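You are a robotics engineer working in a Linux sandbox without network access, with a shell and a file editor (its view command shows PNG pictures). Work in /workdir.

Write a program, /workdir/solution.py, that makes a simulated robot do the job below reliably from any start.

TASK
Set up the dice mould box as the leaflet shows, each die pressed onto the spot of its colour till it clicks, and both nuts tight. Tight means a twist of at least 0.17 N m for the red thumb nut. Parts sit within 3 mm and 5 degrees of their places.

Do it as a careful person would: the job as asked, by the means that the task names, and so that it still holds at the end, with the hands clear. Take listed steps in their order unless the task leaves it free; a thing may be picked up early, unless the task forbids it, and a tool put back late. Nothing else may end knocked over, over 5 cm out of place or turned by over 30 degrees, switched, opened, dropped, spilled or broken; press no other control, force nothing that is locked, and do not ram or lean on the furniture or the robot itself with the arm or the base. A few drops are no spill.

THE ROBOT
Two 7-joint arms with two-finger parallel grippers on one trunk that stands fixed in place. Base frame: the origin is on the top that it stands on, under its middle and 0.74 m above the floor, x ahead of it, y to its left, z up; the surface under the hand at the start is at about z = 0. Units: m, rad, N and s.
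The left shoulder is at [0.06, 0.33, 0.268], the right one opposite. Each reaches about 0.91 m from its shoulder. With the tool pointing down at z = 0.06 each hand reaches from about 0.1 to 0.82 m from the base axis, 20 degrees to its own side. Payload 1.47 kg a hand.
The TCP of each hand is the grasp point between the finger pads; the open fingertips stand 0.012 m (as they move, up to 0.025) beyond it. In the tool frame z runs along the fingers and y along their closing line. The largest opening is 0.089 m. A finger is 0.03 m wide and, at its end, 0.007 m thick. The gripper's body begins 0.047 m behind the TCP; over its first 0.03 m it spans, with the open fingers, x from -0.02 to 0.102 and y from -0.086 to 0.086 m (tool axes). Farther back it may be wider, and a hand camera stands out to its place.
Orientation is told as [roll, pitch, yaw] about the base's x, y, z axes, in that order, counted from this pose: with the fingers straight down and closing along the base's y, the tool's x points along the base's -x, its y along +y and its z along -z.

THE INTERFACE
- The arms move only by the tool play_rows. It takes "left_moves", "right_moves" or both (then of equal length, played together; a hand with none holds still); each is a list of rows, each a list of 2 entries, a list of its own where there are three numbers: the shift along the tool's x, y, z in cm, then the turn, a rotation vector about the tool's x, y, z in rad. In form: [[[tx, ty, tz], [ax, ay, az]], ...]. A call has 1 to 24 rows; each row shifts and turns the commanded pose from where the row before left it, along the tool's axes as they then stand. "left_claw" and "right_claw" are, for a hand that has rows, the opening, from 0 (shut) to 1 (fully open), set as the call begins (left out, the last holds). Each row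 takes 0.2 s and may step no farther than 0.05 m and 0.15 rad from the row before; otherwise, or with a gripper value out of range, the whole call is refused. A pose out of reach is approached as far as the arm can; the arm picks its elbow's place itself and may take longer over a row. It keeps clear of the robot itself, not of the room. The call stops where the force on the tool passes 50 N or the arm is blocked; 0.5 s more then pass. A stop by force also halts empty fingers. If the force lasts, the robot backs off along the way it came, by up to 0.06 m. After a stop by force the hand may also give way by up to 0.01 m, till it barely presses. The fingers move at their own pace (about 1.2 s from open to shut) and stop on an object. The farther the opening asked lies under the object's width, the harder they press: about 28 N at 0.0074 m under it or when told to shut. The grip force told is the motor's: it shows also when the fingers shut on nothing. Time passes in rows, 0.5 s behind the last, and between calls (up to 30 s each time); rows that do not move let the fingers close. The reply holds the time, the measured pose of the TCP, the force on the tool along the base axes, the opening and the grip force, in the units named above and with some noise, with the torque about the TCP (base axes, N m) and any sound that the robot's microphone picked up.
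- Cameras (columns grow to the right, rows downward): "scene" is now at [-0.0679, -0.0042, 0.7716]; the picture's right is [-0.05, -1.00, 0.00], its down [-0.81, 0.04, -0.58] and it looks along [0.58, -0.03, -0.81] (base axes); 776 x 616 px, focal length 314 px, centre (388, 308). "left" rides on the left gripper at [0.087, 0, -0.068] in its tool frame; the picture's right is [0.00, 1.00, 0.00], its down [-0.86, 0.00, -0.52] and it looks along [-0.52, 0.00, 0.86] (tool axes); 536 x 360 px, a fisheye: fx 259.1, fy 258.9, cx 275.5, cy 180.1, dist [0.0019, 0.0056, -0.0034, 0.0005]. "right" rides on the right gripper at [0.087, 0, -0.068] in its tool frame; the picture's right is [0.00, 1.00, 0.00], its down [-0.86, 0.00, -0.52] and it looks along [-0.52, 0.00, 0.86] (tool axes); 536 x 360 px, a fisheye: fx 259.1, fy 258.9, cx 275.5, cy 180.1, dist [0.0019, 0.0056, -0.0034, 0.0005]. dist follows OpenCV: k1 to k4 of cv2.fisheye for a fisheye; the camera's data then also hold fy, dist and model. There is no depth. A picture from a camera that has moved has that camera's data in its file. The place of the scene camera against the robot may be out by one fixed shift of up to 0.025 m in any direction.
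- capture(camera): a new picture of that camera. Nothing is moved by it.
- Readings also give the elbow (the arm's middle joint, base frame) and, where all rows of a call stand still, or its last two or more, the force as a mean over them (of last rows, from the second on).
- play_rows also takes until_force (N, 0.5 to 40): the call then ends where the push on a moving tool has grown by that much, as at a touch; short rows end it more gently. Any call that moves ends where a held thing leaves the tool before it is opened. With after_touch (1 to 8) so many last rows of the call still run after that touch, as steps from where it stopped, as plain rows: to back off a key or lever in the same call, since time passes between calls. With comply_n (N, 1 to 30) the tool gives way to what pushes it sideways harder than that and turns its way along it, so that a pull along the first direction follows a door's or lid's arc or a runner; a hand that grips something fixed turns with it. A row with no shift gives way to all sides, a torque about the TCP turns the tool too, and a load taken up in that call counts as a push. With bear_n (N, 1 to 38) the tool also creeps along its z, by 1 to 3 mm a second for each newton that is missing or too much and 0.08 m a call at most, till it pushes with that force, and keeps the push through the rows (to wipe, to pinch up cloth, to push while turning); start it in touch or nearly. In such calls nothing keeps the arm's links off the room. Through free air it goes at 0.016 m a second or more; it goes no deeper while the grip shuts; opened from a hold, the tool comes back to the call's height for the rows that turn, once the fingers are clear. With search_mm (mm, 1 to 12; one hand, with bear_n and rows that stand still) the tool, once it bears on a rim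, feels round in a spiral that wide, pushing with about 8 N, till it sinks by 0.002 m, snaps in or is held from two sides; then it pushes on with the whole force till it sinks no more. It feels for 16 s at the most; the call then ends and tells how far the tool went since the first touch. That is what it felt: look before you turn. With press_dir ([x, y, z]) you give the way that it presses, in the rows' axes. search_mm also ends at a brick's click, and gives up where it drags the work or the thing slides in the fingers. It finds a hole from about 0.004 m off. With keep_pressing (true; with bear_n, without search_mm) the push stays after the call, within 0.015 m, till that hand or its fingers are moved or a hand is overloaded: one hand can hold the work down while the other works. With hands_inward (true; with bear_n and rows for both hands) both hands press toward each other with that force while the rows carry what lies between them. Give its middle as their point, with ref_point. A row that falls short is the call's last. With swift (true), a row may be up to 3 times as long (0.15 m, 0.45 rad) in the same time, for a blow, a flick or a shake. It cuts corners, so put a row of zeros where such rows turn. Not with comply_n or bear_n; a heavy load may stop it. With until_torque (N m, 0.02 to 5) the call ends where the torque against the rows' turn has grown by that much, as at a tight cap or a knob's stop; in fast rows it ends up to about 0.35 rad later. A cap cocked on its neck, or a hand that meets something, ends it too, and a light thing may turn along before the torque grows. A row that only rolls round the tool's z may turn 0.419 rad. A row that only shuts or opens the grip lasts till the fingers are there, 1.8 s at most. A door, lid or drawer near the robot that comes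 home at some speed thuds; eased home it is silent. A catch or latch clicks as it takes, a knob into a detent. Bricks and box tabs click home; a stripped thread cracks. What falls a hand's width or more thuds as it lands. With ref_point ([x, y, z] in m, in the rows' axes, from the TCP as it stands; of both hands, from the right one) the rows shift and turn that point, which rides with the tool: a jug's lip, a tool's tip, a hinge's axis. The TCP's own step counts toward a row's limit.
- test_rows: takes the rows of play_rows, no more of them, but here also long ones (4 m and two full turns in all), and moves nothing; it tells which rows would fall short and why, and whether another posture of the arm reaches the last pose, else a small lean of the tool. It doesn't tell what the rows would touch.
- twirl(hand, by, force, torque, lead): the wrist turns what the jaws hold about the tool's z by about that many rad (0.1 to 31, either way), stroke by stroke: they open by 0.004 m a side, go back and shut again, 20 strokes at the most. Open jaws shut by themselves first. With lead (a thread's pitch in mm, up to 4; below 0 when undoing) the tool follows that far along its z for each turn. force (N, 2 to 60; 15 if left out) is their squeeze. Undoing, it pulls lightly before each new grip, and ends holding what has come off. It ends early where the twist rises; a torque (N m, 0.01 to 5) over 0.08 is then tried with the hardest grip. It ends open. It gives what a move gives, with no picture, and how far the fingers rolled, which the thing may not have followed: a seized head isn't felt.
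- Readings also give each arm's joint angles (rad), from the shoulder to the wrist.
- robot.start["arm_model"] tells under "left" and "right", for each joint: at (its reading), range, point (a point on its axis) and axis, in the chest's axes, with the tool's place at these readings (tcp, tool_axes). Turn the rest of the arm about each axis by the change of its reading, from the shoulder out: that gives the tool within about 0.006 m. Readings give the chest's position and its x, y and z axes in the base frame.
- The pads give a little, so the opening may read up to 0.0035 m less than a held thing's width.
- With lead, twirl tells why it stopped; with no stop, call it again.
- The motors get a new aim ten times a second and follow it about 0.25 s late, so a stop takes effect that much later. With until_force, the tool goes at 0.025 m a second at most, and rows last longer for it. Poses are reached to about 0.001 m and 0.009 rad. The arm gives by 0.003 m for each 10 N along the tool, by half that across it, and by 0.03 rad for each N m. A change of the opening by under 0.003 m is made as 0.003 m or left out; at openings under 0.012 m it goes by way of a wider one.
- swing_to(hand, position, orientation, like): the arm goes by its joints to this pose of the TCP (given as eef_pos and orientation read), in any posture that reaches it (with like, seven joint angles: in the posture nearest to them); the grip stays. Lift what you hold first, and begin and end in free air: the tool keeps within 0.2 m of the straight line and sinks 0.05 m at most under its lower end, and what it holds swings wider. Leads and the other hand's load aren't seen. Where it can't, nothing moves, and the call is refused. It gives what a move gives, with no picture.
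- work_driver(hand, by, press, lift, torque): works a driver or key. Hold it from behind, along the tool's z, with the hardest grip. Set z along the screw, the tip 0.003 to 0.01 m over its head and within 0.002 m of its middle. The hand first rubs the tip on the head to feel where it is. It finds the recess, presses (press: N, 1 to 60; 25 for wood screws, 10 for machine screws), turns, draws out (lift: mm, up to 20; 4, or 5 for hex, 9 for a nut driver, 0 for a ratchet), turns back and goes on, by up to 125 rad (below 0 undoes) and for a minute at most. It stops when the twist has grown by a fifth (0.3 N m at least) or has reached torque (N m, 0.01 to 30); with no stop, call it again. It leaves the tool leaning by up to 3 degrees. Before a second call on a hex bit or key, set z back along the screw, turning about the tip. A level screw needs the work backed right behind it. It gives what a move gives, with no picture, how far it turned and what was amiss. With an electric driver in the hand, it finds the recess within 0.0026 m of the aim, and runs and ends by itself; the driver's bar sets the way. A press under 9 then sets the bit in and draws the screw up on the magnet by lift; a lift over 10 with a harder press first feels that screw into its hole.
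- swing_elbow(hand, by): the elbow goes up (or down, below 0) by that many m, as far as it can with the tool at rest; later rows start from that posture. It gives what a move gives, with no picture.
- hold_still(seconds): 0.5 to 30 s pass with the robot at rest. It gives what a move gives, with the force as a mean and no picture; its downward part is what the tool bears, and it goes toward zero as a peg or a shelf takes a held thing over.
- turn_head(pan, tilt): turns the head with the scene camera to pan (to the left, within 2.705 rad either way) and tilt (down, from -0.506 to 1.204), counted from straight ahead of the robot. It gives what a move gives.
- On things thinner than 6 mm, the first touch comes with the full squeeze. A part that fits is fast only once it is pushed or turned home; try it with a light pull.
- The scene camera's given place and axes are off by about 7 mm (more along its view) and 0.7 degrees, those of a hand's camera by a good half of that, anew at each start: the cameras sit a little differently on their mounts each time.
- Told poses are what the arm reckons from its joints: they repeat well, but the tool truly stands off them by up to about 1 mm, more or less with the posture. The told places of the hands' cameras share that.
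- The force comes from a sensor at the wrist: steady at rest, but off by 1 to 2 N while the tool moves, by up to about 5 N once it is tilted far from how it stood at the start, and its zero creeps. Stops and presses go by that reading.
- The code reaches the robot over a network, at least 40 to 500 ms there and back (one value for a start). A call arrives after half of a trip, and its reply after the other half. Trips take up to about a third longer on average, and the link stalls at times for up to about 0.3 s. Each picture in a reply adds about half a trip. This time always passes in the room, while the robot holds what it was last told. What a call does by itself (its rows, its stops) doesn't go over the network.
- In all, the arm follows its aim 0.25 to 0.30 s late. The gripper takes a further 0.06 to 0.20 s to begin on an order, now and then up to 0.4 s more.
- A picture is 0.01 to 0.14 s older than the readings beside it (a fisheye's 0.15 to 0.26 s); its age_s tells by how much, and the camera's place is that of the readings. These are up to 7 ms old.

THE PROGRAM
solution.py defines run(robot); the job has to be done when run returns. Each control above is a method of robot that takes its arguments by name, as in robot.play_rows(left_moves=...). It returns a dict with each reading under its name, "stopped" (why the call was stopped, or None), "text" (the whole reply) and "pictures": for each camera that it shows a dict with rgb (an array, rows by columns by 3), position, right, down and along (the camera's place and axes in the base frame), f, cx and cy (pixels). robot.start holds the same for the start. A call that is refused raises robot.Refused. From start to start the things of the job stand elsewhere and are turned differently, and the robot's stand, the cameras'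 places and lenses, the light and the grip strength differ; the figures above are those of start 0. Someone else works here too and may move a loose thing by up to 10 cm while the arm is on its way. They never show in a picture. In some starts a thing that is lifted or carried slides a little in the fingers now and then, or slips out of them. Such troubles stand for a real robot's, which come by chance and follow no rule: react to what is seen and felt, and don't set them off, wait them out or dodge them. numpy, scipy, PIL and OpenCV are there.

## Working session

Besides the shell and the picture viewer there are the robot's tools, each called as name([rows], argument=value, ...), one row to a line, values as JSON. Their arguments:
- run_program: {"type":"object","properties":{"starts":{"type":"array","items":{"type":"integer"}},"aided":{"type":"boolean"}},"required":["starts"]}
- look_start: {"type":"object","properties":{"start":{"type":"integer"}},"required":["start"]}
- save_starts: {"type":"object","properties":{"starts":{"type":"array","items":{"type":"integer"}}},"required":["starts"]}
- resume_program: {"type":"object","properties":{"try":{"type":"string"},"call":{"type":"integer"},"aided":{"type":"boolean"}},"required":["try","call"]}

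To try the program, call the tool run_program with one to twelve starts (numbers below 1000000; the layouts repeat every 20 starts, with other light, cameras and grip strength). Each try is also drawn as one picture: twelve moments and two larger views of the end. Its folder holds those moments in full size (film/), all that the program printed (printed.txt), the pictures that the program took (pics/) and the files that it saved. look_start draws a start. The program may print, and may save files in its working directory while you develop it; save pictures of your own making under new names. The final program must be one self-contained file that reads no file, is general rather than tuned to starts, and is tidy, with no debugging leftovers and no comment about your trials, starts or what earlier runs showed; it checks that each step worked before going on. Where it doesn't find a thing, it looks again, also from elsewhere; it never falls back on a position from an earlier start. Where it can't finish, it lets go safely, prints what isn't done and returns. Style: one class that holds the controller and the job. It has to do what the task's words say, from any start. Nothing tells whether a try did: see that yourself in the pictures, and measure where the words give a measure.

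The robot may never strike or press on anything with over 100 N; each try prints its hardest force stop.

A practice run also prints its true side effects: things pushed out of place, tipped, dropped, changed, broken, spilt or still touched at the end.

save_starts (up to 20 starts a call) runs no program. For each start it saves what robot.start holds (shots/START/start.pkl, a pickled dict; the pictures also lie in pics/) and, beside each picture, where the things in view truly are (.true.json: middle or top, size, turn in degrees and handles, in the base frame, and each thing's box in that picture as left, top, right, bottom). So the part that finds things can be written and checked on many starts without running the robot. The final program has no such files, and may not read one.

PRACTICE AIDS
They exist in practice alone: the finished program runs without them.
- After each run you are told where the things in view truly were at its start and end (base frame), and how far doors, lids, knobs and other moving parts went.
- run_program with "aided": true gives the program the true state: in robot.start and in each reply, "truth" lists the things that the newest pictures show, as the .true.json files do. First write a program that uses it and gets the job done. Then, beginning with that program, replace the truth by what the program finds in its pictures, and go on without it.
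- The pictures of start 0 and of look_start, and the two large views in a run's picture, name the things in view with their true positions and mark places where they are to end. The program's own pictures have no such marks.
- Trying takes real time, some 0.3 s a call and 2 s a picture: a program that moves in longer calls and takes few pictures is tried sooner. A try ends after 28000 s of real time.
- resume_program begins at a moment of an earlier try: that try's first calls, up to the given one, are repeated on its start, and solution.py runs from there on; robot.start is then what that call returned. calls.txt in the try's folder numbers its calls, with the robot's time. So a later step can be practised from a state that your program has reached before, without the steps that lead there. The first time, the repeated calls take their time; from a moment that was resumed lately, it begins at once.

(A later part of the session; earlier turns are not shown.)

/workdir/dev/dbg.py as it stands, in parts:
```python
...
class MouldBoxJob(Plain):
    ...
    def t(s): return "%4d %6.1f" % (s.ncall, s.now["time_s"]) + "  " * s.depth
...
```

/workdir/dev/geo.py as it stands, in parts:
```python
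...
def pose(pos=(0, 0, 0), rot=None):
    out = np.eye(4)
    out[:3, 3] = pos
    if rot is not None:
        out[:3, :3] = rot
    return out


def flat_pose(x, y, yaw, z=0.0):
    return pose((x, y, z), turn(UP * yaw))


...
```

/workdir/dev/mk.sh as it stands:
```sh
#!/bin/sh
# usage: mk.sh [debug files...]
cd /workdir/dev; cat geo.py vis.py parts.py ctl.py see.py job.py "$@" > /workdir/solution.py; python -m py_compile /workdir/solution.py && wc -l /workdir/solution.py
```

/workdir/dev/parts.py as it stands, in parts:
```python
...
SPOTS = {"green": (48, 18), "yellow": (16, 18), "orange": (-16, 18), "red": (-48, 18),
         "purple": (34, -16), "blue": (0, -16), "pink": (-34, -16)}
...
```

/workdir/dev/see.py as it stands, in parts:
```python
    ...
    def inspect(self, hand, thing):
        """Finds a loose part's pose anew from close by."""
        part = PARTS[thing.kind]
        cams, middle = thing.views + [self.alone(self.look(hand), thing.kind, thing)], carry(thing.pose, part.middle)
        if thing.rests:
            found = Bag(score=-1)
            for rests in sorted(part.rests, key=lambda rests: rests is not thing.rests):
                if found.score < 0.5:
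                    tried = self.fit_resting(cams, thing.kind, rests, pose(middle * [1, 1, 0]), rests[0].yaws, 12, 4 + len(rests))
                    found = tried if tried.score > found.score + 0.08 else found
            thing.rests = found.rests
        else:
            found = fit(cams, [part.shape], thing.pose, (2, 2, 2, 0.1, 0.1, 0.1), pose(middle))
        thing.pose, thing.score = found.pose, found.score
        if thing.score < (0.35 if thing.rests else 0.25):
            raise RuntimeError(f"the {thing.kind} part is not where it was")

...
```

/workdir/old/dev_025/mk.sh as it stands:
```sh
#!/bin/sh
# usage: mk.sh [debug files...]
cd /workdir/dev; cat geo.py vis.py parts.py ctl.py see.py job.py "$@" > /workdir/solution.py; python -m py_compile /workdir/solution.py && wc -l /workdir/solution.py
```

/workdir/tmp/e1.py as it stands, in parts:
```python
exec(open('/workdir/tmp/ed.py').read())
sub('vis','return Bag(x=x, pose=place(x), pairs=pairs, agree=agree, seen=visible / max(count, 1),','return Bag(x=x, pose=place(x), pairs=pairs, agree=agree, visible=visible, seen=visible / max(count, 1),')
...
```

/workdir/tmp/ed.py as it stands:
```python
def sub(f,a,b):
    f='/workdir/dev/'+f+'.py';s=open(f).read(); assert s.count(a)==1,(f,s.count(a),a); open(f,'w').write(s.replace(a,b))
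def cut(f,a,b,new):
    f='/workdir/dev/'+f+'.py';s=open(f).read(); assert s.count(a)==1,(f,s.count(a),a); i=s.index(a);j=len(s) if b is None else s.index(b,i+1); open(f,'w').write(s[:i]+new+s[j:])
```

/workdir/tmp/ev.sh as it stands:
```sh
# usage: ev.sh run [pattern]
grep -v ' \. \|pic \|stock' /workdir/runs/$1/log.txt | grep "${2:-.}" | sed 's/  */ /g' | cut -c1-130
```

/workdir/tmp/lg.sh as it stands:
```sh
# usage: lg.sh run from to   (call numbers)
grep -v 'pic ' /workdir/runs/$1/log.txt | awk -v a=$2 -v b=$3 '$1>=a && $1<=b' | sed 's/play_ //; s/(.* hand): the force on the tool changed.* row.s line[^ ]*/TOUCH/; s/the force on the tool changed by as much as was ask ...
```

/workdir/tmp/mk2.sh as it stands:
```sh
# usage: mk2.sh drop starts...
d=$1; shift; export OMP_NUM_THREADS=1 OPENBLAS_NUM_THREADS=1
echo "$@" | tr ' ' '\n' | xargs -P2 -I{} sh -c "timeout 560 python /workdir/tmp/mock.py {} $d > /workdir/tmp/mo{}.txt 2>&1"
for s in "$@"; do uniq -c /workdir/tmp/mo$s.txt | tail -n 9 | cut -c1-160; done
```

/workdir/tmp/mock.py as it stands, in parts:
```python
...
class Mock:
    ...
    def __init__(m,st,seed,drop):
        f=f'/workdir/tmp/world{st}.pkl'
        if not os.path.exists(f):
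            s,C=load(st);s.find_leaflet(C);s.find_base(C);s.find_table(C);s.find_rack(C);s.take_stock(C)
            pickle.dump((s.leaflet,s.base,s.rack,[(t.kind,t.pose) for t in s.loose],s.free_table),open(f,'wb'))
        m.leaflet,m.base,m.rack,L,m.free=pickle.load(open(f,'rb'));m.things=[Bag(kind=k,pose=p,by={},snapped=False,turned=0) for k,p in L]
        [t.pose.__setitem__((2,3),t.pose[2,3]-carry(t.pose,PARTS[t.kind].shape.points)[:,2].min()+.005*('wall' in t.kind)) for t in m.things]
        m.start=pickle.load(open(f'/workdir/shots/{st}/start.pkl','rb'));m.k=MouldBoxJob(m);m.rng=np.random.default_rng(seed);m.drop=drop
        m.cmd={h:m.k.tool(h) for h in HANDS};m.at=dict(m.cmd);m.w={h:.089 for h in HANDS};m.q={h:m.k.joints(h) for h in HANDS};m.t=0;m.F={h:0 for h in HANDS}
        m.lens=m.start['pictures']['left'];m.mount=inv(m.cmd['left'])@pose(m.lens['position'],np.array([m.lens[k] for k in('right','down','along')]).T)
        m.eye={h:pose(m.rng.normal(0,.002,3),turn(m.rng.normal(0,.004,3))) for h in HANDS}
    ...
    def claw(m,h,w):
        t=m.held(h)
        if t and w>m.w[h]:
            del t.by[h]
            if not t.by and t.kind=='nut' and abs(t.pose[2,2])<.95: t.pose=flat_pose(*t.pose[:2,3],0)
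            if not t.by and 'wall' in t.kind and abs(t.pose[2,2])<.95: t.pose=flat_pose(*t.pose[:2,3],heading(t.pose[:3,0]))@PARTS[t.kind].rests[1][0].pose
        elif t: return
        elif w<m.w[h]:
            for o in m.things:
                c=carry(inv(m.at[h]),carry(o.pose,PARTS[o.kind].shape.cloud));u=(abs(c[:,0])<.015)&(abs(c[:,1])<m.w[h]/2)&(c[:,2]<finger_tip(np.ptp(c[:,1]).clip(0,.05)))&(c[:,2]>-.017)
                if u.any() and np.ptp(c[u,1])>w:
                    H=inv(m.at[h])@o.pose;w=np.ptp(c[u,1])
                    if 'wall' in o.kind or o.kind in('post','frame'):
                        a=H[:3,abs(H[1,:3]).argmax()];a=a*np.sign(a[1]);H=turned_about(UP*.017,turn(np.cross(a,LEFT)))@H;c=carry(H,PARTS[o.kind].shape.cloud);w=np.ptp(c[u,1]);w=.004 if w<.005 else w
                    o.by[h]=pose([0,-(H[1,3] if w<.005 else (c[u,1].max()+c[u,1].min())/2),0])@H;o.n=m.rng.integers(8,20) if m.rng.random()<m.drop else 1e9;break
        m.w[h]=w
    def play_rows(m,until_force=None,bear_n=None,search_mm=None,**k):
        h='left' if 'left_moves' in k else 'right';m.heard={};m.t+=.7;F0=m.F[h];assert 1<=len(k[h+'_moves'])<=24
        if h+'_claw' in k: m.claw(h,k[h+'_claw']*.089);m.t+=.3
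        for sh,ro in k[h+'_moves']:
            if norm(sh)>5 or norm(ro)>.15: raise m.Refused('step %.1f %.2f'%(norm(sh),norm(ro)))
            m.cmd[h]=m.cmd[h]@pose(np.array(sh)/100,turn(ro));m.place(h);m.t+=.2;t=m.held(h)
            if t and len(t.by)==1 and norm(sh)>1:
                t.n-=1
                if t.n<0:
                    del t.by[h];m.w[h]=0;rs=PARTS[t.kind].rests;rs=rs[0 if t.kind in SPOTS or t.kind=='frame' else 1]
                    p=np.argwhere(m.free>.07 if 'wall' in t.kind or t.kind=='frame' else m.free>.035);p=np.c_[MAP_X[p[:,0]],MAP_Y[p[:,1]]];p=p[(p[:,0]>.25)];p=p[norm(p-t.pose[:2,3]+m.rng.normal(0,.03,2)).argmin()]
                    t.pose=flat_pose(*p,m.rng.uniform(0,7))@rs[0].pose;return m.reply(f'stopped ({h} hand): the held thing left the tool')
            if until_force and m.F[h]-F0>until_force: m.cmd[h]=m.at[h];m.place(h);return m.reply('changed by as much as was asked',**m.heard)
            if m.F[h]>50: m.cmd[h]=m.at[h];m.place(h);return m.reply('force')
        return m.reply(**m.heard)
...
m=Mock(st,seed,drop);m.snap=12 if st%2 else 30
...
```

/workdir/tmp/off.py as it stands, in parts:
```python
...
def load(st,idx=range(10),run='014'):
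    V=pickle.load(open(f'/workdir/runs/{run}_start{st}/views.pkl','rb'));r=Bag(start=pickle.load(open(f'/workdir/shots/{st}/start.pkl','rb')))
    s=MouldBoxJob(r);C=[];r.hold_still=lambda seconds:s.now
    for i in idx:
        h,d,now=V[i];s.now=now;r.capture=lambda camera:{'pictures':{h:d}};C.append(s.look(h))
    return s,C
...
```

```bash
cd /workdir; cat > tmp/e2.py <<'EOF'
exec(open('/workdir/tmp/ed.py').read())
sub('see','                if found.score < 0.5:\n                    tried','                if found.score < 0.65:\n                    tried')
s=open('/workdir/tmp/mock.py').read()
s=s.replace("m.things=[Bag(kind=k,pose=p,","m.things=[Bag(kind=k,pose=flat_pose(*p[:2,3],0) if k=='nut' else p,")
s=s.replace("t.pose=flat_pose(*t.pose[:2,3],0)\n","t.pose=flat_pose(*t.pose[:2,3],0)\n")
s=s.replace("rs=rs[0 if t.kind in SPOTS or t.kind=='frame' else 1]","rs=rs[0 if t.kind in SPOTS or t.kind=='frame' else m.rng.integers(1,3) if t.kind=='nut' else 1]")
open('/workdir/tmp/mock.py','w').write(s)
EOF
python tmp/e2.py; sh dev/mk.sh dbg.py; sh tmp/mk2.sh 0 18 0 14 16
```

```text
1834 /workdir/solution.py
      1 == start 18
      1 Done.
      1 t=1504 calls=921 pics=90 cpu=54 mem=552
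      1 == start 0
      1 Done.
      1 t=1402 calls=859 pics=86 cpu=42 mem=553
      1 == start 14
      1 Done.
      1 t=1388 calls=843 pics=85 cpu=45 mem=558
      1 == start 16
      1 Done.
      1 t=1424 calls=857 pics=85 cpu=47 mem=559
```

run_program(starts=[21,22,23,25,27,38], aided=true)

```text
start 21: the program ran to its end; ended at 1907 s after 1037 calls; force stops 0; side effects: none; picture: runs/026_start21/film.png
truly, at the start (base frame, m): mould base middle [0.456, -0.003, 0.044], turned 47.0 degrees; grooved post middle [0.328, 0.182, 0.029], turned 74.0 degrees; grooved post middle [0.648, 0.069, 0.029], turned 74.0 degrees; grooved post middle [0.603, 0.364, 0.029], turned 127.0 degrees; grooved post middle [0.572, 0.255, 0.029], turned 137.0 degrees; long acrylic wall middle [0.416, 0.263, 0.03], turned 87.0 degrees; long acrylic wall middle [0.472, 0.26, 0.03], turned 87.0 degrees; short acrylic wall middle [0.424, 0.398, 0.03], turned 87.0 degrees; short acrylic wall middle [0.48, 0.395, 0.03], turned 87.0 degrees; clamp frame middle [0.437, -0.215, 0.005], turned -179.0 degrees; red four-sided die middle [0.621, -0.231, 0.006], turned -33.0 degrees; orange six-sided die middle [0.597, -0.3, 0.01], turned -123.0 degrees; yellow eight-sided die middle [0.523, -0.359, 0.009], turned 45.0 degrees; green ten-sided die middle [0.499, -0.506, 0.01], turned -154.0 degrees; pink percentile die middle [0.427, -0.446, 0.01], turned -82.0 degrees; blue twelve-sided die middle [0.643, -0.143, 0.01], turned 124.0 degrees
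truly, at the end (base frame, m): mould base middle [0.45, -0.001, 0.044], turned 49.0 degrees; grooved post middle [0.368, -0.028, 0.036], turned 49.0 degrees; grooved post middle [0.534, 0.026, 0.035], turned 49.0 degrees; grooved post middle [0.466, 0.086, 0.036], turned 49.0 degrees; grooved post middle [0.435, -0.087, 0.035], turned 49.0 degrees; long acrylic wall middle [0.418, 0.029, 0.039], turned 49.0 degrees; long acrylic wall middle [0.485, -0.031, 0.039], turned 49.0 degrees; short acrylic wall middle [0.5, 0.055, 0.039], turned -41.0 degrees; short acrylic wall middle [0.402, -0.057, 0.039], turned 139.0 degrees; clamp frame middle [0.451, -0.001, 0.069], turned -131.0 degrees; red four-sided die middle [0.407, -0.025, 0.03], turned -122.0 degrees; orange six-sided die middle [0.426, -0.001, 0.035], turned -138.0 degrees; yellow eight-sided die middle [0.447, 0.023, 0.033], turned -14.0 degrees; green ten-sided die middle [0.468, 0.047, 0.033], turned -77.0 degrees; pink percentile die middle [0.44, -0.037, 0.033], turned -33.0 degrees; blue twelve-sided die middle [0.462, -0.011, 0.033], turned -127.0 degrees
Setback: the red part is not home
Setback: stopped in row 12 (left hand): the held thing left the tool; the commanded pose is now the measured one
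Done.
t=1907 calls=1037 pics=118 cpu=63 mem=551

start 22: the program ran to its end; ended at 2315 s after 1309 calls; force stops 0; side effects: none; picture: runs/026_start22/film.png
truly, at the start (base frame, m): mould base middle [0.496, -0.063, 0.044], turned 91.0 degrees; grooved post middle [0.56, -0.264, 0.029], turned -177.0 degrees; grooved post middle [0.601, 0.203, 0.029], turned 7.0 degrees; grooved post middle [0.328, 0.24, 0.029], turned -8.0 degrees; grooved post middle [0.615, -0.003, 0.029], turned 78.0 degrees; long acrylic wall middle [0.445, 0.194, 0.03], turned 89.0 degrees; long acrylic wall middle [0.501, 0.193, 0.03], turned 89.0 degrees; short acrylic wall middle [0.447, 0.329, 0.03], turned 89.0 degrees; short acrylic wall middle [0.503, 0.328, 0.03], turned 89.0 degrees; clamp frame middle [0.415, -0.357, 0.005], turned 88.0 degrees; red four-sided die middle [0.571, -0.438, 0.006], turned 96.0 degrees; orange six-sided die middle [0.619, -0.527, 0.01], turned 57.0 degrees; yellow eight-sided die middle [0.638, -0.121, 0.009], turned -31.0 degrees; green ten-sided die middle [0.628, 0.059, 0.01], turned 57.0 degrees; pink percentile die middle [0.513, -0.255, 0.01], turned -54.0 degrees; blue twelve-sided die middle [0.612, -0.3, 0.01], turned -118.0 degrees
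truly, at the end (base frame, m): mould base middle [0.492, -0.061, 0.044], turned 92.0 degrees; grooved post middle [0.535, 0.015, 0.036], turned -178.0 degrees; grooved post middle [0.539, -0.135, 0.035], turned -88.0 degrees; grooved post middle [0.449, -0.137, 0.035], turned 1.0 degrees; grooved post middle [0.445, 0.012, 0.035], turned 2.0 degrees; long acrylic wall middle [0.537, -0.061, 0.039], turned 92.0 degrees; long acrylic wall middle [0.448, -0.062, 0.039], turned 91.0 degrees; short acrylic wall middle [0.495, -0.136, 0.039], turned 2.0 degrees; short acrylic wall middle [0.491, 0.014, 0.039], turned -178.0 degrees; clamp frame middle [0.493, -0.061, 0.069], turned -88.0 degrees; orange six-sided die middle [0.475, -0.078, 0.035], turned 3.0 degrees; yellow eight-sided die middle [0.459, -0.049, 0.033], turned -62.0 degrees; green ten-sided die middle [0.473, -0.014, 0.033], turned 127.0 degrees; pink percentile die middle [0.509, -0.095, 0.033], turned 127.0 degrees; blue twelve-sided die middle [0.508, -0.061, 0.033], turned -84.0 degrees; purple twenty-sided die middle [0.507, -0.027, 0.034], turned -84.0 degrees
Setback: a pose is out of reach
Setback: stopped in row 6 (right hand): the held thing left the tool; the commanded pose is now the measured one
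Setback: stopped in row 5 (right hand): the held thing left the tool; the commanded pose is now the measured one
Setback: stopped in row 8 (right hand): the arm was blocked (upper arm on something outside); the commanded pose is now the measured one
Setback: stopped in row 9 (right hand): the held thing left the tool; the commanded pose is now the measured one
Setback: stopped in row 11 (right hand): the held thing left the tool; the commanded pose is now the measured one
Setback: stopped in row 14 (left hand): the held thing left the tool; the commanded pose is now the measured one
Not done: the click of the yellow die.
t=2315 calls=1309 pics=159 cpu=98 mem=552

start 23: the program ran to its end; ended at 1361 s after 828 calls; force stops 0; side effects: none; picture: runs/026_start23/film.png
truly, at the start (base frame, m): mould base middle [0.486, -0.077, 0.044], turned 85.0 degrees; grooved post middle [0.365, 0.032, 0.029], turned -40.0 degrees; grooved post middle [0.364, -0.053, 0.029], turned 11.0 degrees; grooved post middle [0.606, -0.006, 0.029], turned 159.0 degrees; grooved post middle [0.569, 0.129, 0.029], turned 178.0 degrees; long acrylic wall middle [0.459, 0.151, 0.03], turned 89.0 degrees; long acrylic wall middle [0.515, 0.15, 0.03], turned 89.0 degrees; short acrylic wall middle [0.461, 0.286, 0.03], turned 89.0 degrees; short acrylic wall middle [0.517, 0.285, 0.03], turned 89.0 degrees; clamp frame middle [0.512, -0.508, 0.005], turned 95.0 degrees; red four-sided die middle [0.642, -0.075, 0.006], turned 56.0 degrees; orange six-sided die middle [0.599, -0.185, 0.01], turned -90.0 degrees; yellow eight-sided die middle [0.604, -0.275, 0.009], turned 160.0 degrees; green ten-sided die middle [0.342, -0.145, 0.01], turned 75.0 degrees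; pink percentile die middle [0.467, -0.284, 0.01], turned -59.0 degrees; blue twelve-sided die middle [0.31, -0.286, 0.01], turned -113.0 degrees
truly, at the end (base frame, m): mould base middle [0.484, -0.077, 0.044], turned 85.0 degrees; grooved post middle [0.523, -0.156, 0.036], turned -4.0 degrees; grooved post middle [0.446, 0.001, 0.036], turned 85.0 degrees; grooved post middle [0.433, -0.148, 0.036], turned 85.0 degrees; grooved post middle [0.536, -0.006, 0.036], turned 175.0 degrees; long acrylic wall middle [0.439, -0.073, 0.039], turned 85.0 degrees; long acrylic wall middle [0.529, -0.08, 0.039], turned 85.0 degrees; short acrylic wall middle [0.477, -0.152, 0.039], turned 175.0 degrees; short acrylic wall middle [0.492, -0.003, 0.039], turned 175.0 degrees; clamp frame middle [0.484, -0.077, 0.069], turned -95.0 degrees; red four-sided die middle [0.464, -0.124, 0.03], turned -147.0 degrees; orange six-sided die middle [0.465, -0.091, 0.035], turned 95.0 degrees; yellow eight-sided die middle [0.468, -0.059, 0.033], turned -158.0 degrees; green ten-sided die middle [0.471, -0.028, 0.033], turned -162.0 degrees; pink percentile die middle [0.497, -0.112, 0.033], turned -117.0 degrees; blue twelve-sided die middle [0.5, -0.078, 0.033], turned 149.0 degrees
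Setback: no clear way to go
Setback: no clear way to go
Setback: no clear way to go
Setback: no clear way to go
Setback: no clear way to go
Setback: no clear way to go
Setback: no clear way to go
Setback: no clear way to go
Setback: no clear way to go
Setback: no clear way to go
Setback: no clear way to go
Setback: no clear way to go
Setback: no clear way to go
Not done: tightening the nuts.
t=1361 calls=828 pics=86 cpu=68 mem=550

start 25: the program ran to its end; ended at 1813 s after 831 calls; force stops 0; side effects: none; picture: runs/026_start25/film.png
truly, at the start (base frame, m): mould base middle [0.528, -0.033, 0.044], turned -15.0 degrees; grooved post middle [0.358, 0.024, 0.029], turned -33.0 degrees; grooved post middle [0.431, 0.348, 0.029], turned -70.0 degrees; grooved post middle [0.63, 0.317, 0.029], turned 59.0 degrees; grooved post middle [0.428, 0.169, 0.029], turned -105.0 degrees; long acrylic wall middle [0.515, 0.191, 0.03], turned 90.0 degrees; long acrylic wall middle [0.571, 0.191, 0.03], turned 90.0 degrees; short acrylic wall middle [0.515, 0.326, 0.03], turned 90.0 degrees; short acrylic wall middle [0.571, 0.326, 0.03], turned 90.0 degrees; clamp frame middle [0.326, -0.319, 0.005], turned 11.0 degrees; red four-sided die middle [0.421, -0.168, 0.006], turned 4.0 degrees; orange six-sided die middle [0.53, -0.245, 0.01], turned 35.0 degrees; yellow eight-sided die middle [0.339, -0.118, 0.009], turned -33.0 degrees; green ten-sided die middle [0.633, -0.28, 0.01], turned -176.0 degrees; pink percentile die middle [0.495, -0.17, 0.01], turned -95.0 degrees; blue twelve-sided die middle [0.629, -0.436, 0.01], turned -83.0 degrees
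truly, at the end (base frame, m): mould base middle [0.524, -0.032, 0.044], turned -15.0 degrees; grooved post middle [0.608, -0.008, 0.035], turned -105.0 degrees; grooved post middle [0.585, -0.095, 0.036], turned -105.0 degrees; grooved post middle [0.44, -0.057, 0.035], turned 75.0 degrees; grooved post middle [0.463, 0.03, 0.035], turned 165.0 degrees; long acrylic wall middle [0.536, 0.011, 0.039], turned 165.0 degrees; long acrylic wall middle [0.513, -0.076, 0.039], turned 166.0 degrees; short acrylic wall middle [0.597, -0.051, 0.039], turned 75.0 degrees; short acrylic wall middle [0.452, -0.014, 0.039], turned 75.0 degrees; clamp frame middle [0.523, -0.032, 0.069], turned 165.0 degrees; red four-sided die middle [0.483, -0.004, 0.03], turned 177.0 degrees; orange six-sided die middle [0.513, -0.011, 0.035], turned 161.0 degrees; yellow eight-sided die middle [0.544, -0.019, 0.033], turned -167.0 degrees; green ten-sided die middle [0.575, -0.027, 0.033], turned -84.0 degrees; pink percentile die middle [0.487, -0.039, 0.033], turned -159.0 degrees; blue twelve-sided die middle [0.52, -0.048, 0.033], turned 166.0 degrees
Setback: stopped in row 5 (left hand): the held thing left the tool; the commanded pose is now the measured one
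Done.
t=1813 calls=831 pics=98 cpu=50 mem=551

start 27: the program ran to its end; ended at 3254 s after 2101 calls; force stops 0; side effects: none; picture: runs/026_start27/film.png
truly, at the start (base frame, m): mould base middle [0.48, 0.001, 0.044], turned 95.0 degrees; grooved post middle [0.629, 0.385, 0.029], turned 26.0 degrees; grooved post middle [0.345, 0.398, 0.029], turned 124.0 degrees; grooved post middle [0.323, 0.156, 0.029], turned -86.0 degrees; grooved post middle [0.392, 0.276, 0.029], turned -61.0 degrees; long acrylic wall middle [0.473, 0.244, 0.03], turned 95.0 degrees; long acrylic wall middle [0.529, 0.248, 0.03], turned 95.0 degrees; short acrylic wall middle [0.462, 0.378, 0.03], turned 95.0 degrees; short acrylic wall middle [0.518, 0.383, 0.03], turned 95.0 degrees; clamp frame middle [0.5, -0.386, 0.005], turned -169.0 degrees; red four-sided die middle [0.419, -0.239, 0.006], turned -17.0 degrees; orange six-sided die middle [0.333, -0.166, 0.01], turned 34.0 degrees; yellow eight-sided die middle [0.479, -0.161, 0.009], turned 82.0 degrees; green ten-sided die middle [0.592, -0.172, 0.01], turned 69.0 degrees; pink percentile die middle [0.617, -0.006, 0.01], turned -75.0 degrees; blue twelve-sided die middle [0.62, -0.091, 0.01], turned 102.0 degrees
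truly, at the end (base frame, m): mould base middle [0.477, 0.0, 0.044], turned 96.0 degrees; grooved post middle [0.44, -0.08, 0.036], turned -84.0 degrees; grooved post middle [0.425, 0.07, 0.036], turned 95.0 degrees; grooved post middle [0.515, 0.079, 0.036], turned -84.0 degrees; grooved post middle [0.53, -0.071, 0.036], turned -84.0 degrees; long acrylic wall middle [0.432, -0.005, 0.039], turned 96.0 degrees; long acrylic wall middle [0.522, 0.004, 0.039], turned 96.0 degrees; short acrylic wall middle [0.485, -0.075, 0.039], turned 6.0 degrees; short acrylic wall middle [0.47, 0.075, 0.039], turned -174.0 degrees; clamp frame middle [0.5, -0.386, 0.005], turned -169.0 degrees; red four-sided die middle [0.466, -0.05, 0.03], turned -140.0 degrees; orange six-sided die middle [0.461, -0.018, 0.035], turned -10.0 degrees; yellow eight-sided die middle [0.458, 0.014, 0.033], turned -147.0 degrees; green ten-sided die middle [0.455, 0.045, 0.033], turned -136.0 degrees; pink percentile die middle [0.497, -0.033, 0.033], turned -167.0 degrees; blue twelve-sided die middle [0.493, 0.001, 0.033], turned 54.0 degrees
Setback: stopped in row 4 (left hand): the held thing left the tool; the commanded pose is now the measured one
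Setback: stopped in row 3 (left hand): the held thing left the tool; the commanded pose is now the measured one
Setback: stopped in row 5 (left hand): the held thing left the tool; the commanded pose is now the measured one
Setback: stopped in row 4 (left hand): the held thing left the tool; the commanded pose is now the measured one
Setback: the short wall part is not home
Setback: no short wall part is in reach
Setback: no short wall part is in reach
Setback: no short wall part is in reach
Setback: no short wall part is in reach
Setback: no short wall part is in reach
Setback: no short wall part is in reach
Setback: no short wall part is in reach
Not done: the short wall part, the frame part, the nut part, the nut part, tightening the nuts.
t=3254 calls=2101 pics=357 cpu=203 mem=554

start 38: the program ran to its end; ended at 1659 s after 944 calls; force stops 0; side effects: none; picture: runs/026_start38/film.png
truly, at the start (base frame, m): mould base middle [0.479, 0.205, 0.044], turned 157.0 degrees; grooved post middle [0.331, -0.017, 0.029], turned 85.0 degrees; grooved post middle [0.806, 0.388, 0.029], turned -164.0 degrees; grooved post middle [0.757, 0.396, 0.029], turned -40.0 degrees; grooved post middle [0.582, 0.602, 0.029], turned 45.0 degrees; long acrylic wall middle [0.602, 0.449, 0.03], turned 38.0 degrees; long acrylic wall middle [0.637, 0.405, 0.03], turned 38.0 degrees; short acrylic wall middle [0.708, 0.533, 0.03], turned 38.0 degrees; short acrylic wall middle [0.743, 0.489, 0.03], turned 38.0 degrees; clamp frame middle [0.231, 0.076, 0.005], turned 34.0 degrees; red four-sided die middle [0.149, -0.117, 0.006], turned -109.0 degrees; orange six-sided die middle [0.39, 0.376, 0.01], turned -96.0 degrees; yellow eight-sided die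 middle [0.292, -0.09, 0.009], turned 91.0 degrees; green ten-sided die middle [0.104, 0.233, 0.01], turned -145.0 degrees; pink percentile die middle [0.041, 0.166, 0.01], turned 110.0 degrees; blue twelve-sided die middle [0.132, -0.229, 0.01], turned 102.0 degrees
truly, at the end (base frame, m): mould base middle [0.477, 0.203, 0.044], turned 158.0 degrees; grooved post middle [0.391, 0.19, 0.036], turned 158.0 degrees; grooved post middle [0.564, 0.216, 0.036], turned 158.0 degrees; grooved post middle [0.425, 0.273, 0.036], turned -112.0 degrees; grooved post middle [0.53, 0.133, 0.036], turned -112.0 degrees; long acrylic wall middle [0.494, 0.244, 0.039], turned -22.0 degrees; long acrylic wall middle [0.461, 0.162, 0.039], turned -22.0 degrees; short acrylic wall middle [0.409, 0.232, 0.039], turned 68.0 degrees; short acrylic wall middle [0.548, 0.175, 0.039], turned 68.0 degrees; clamp frame middle [0.478, 0.203, 0.069], turned -22.0 degrees; red four-sided die middle [0.514, 0.167, 0.03], turned 121.0 degrees; orange six-sided die middle [0.485, 0.18, 0.035], turned -8.0 degrees; yellow eight-sided die middle [0.456, 0.192, 0.033], turned -175.0 degrees; green ten-sided die middle [0.426, 0.204, 0.033], turned -147.0 degrees; pink percentile die middle [0.515, 0.205, 0.033], turned 135.0 degrees; blue twelve-sided die middle [0.483, 0.218, 0.033], turned 39.0 degrees
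Setback: no clear way to go
Setback: no clear way to go
Setback: no clear way to go
Setback: no clear way to go
Setback: no clear way to go
Setback: no clear way to go
Setback: no clear way to go
Setback: no clear way to go
Not done: tightening the nuts.
t=1659 calls=944 pics=100 cpu=78 mem=556
```

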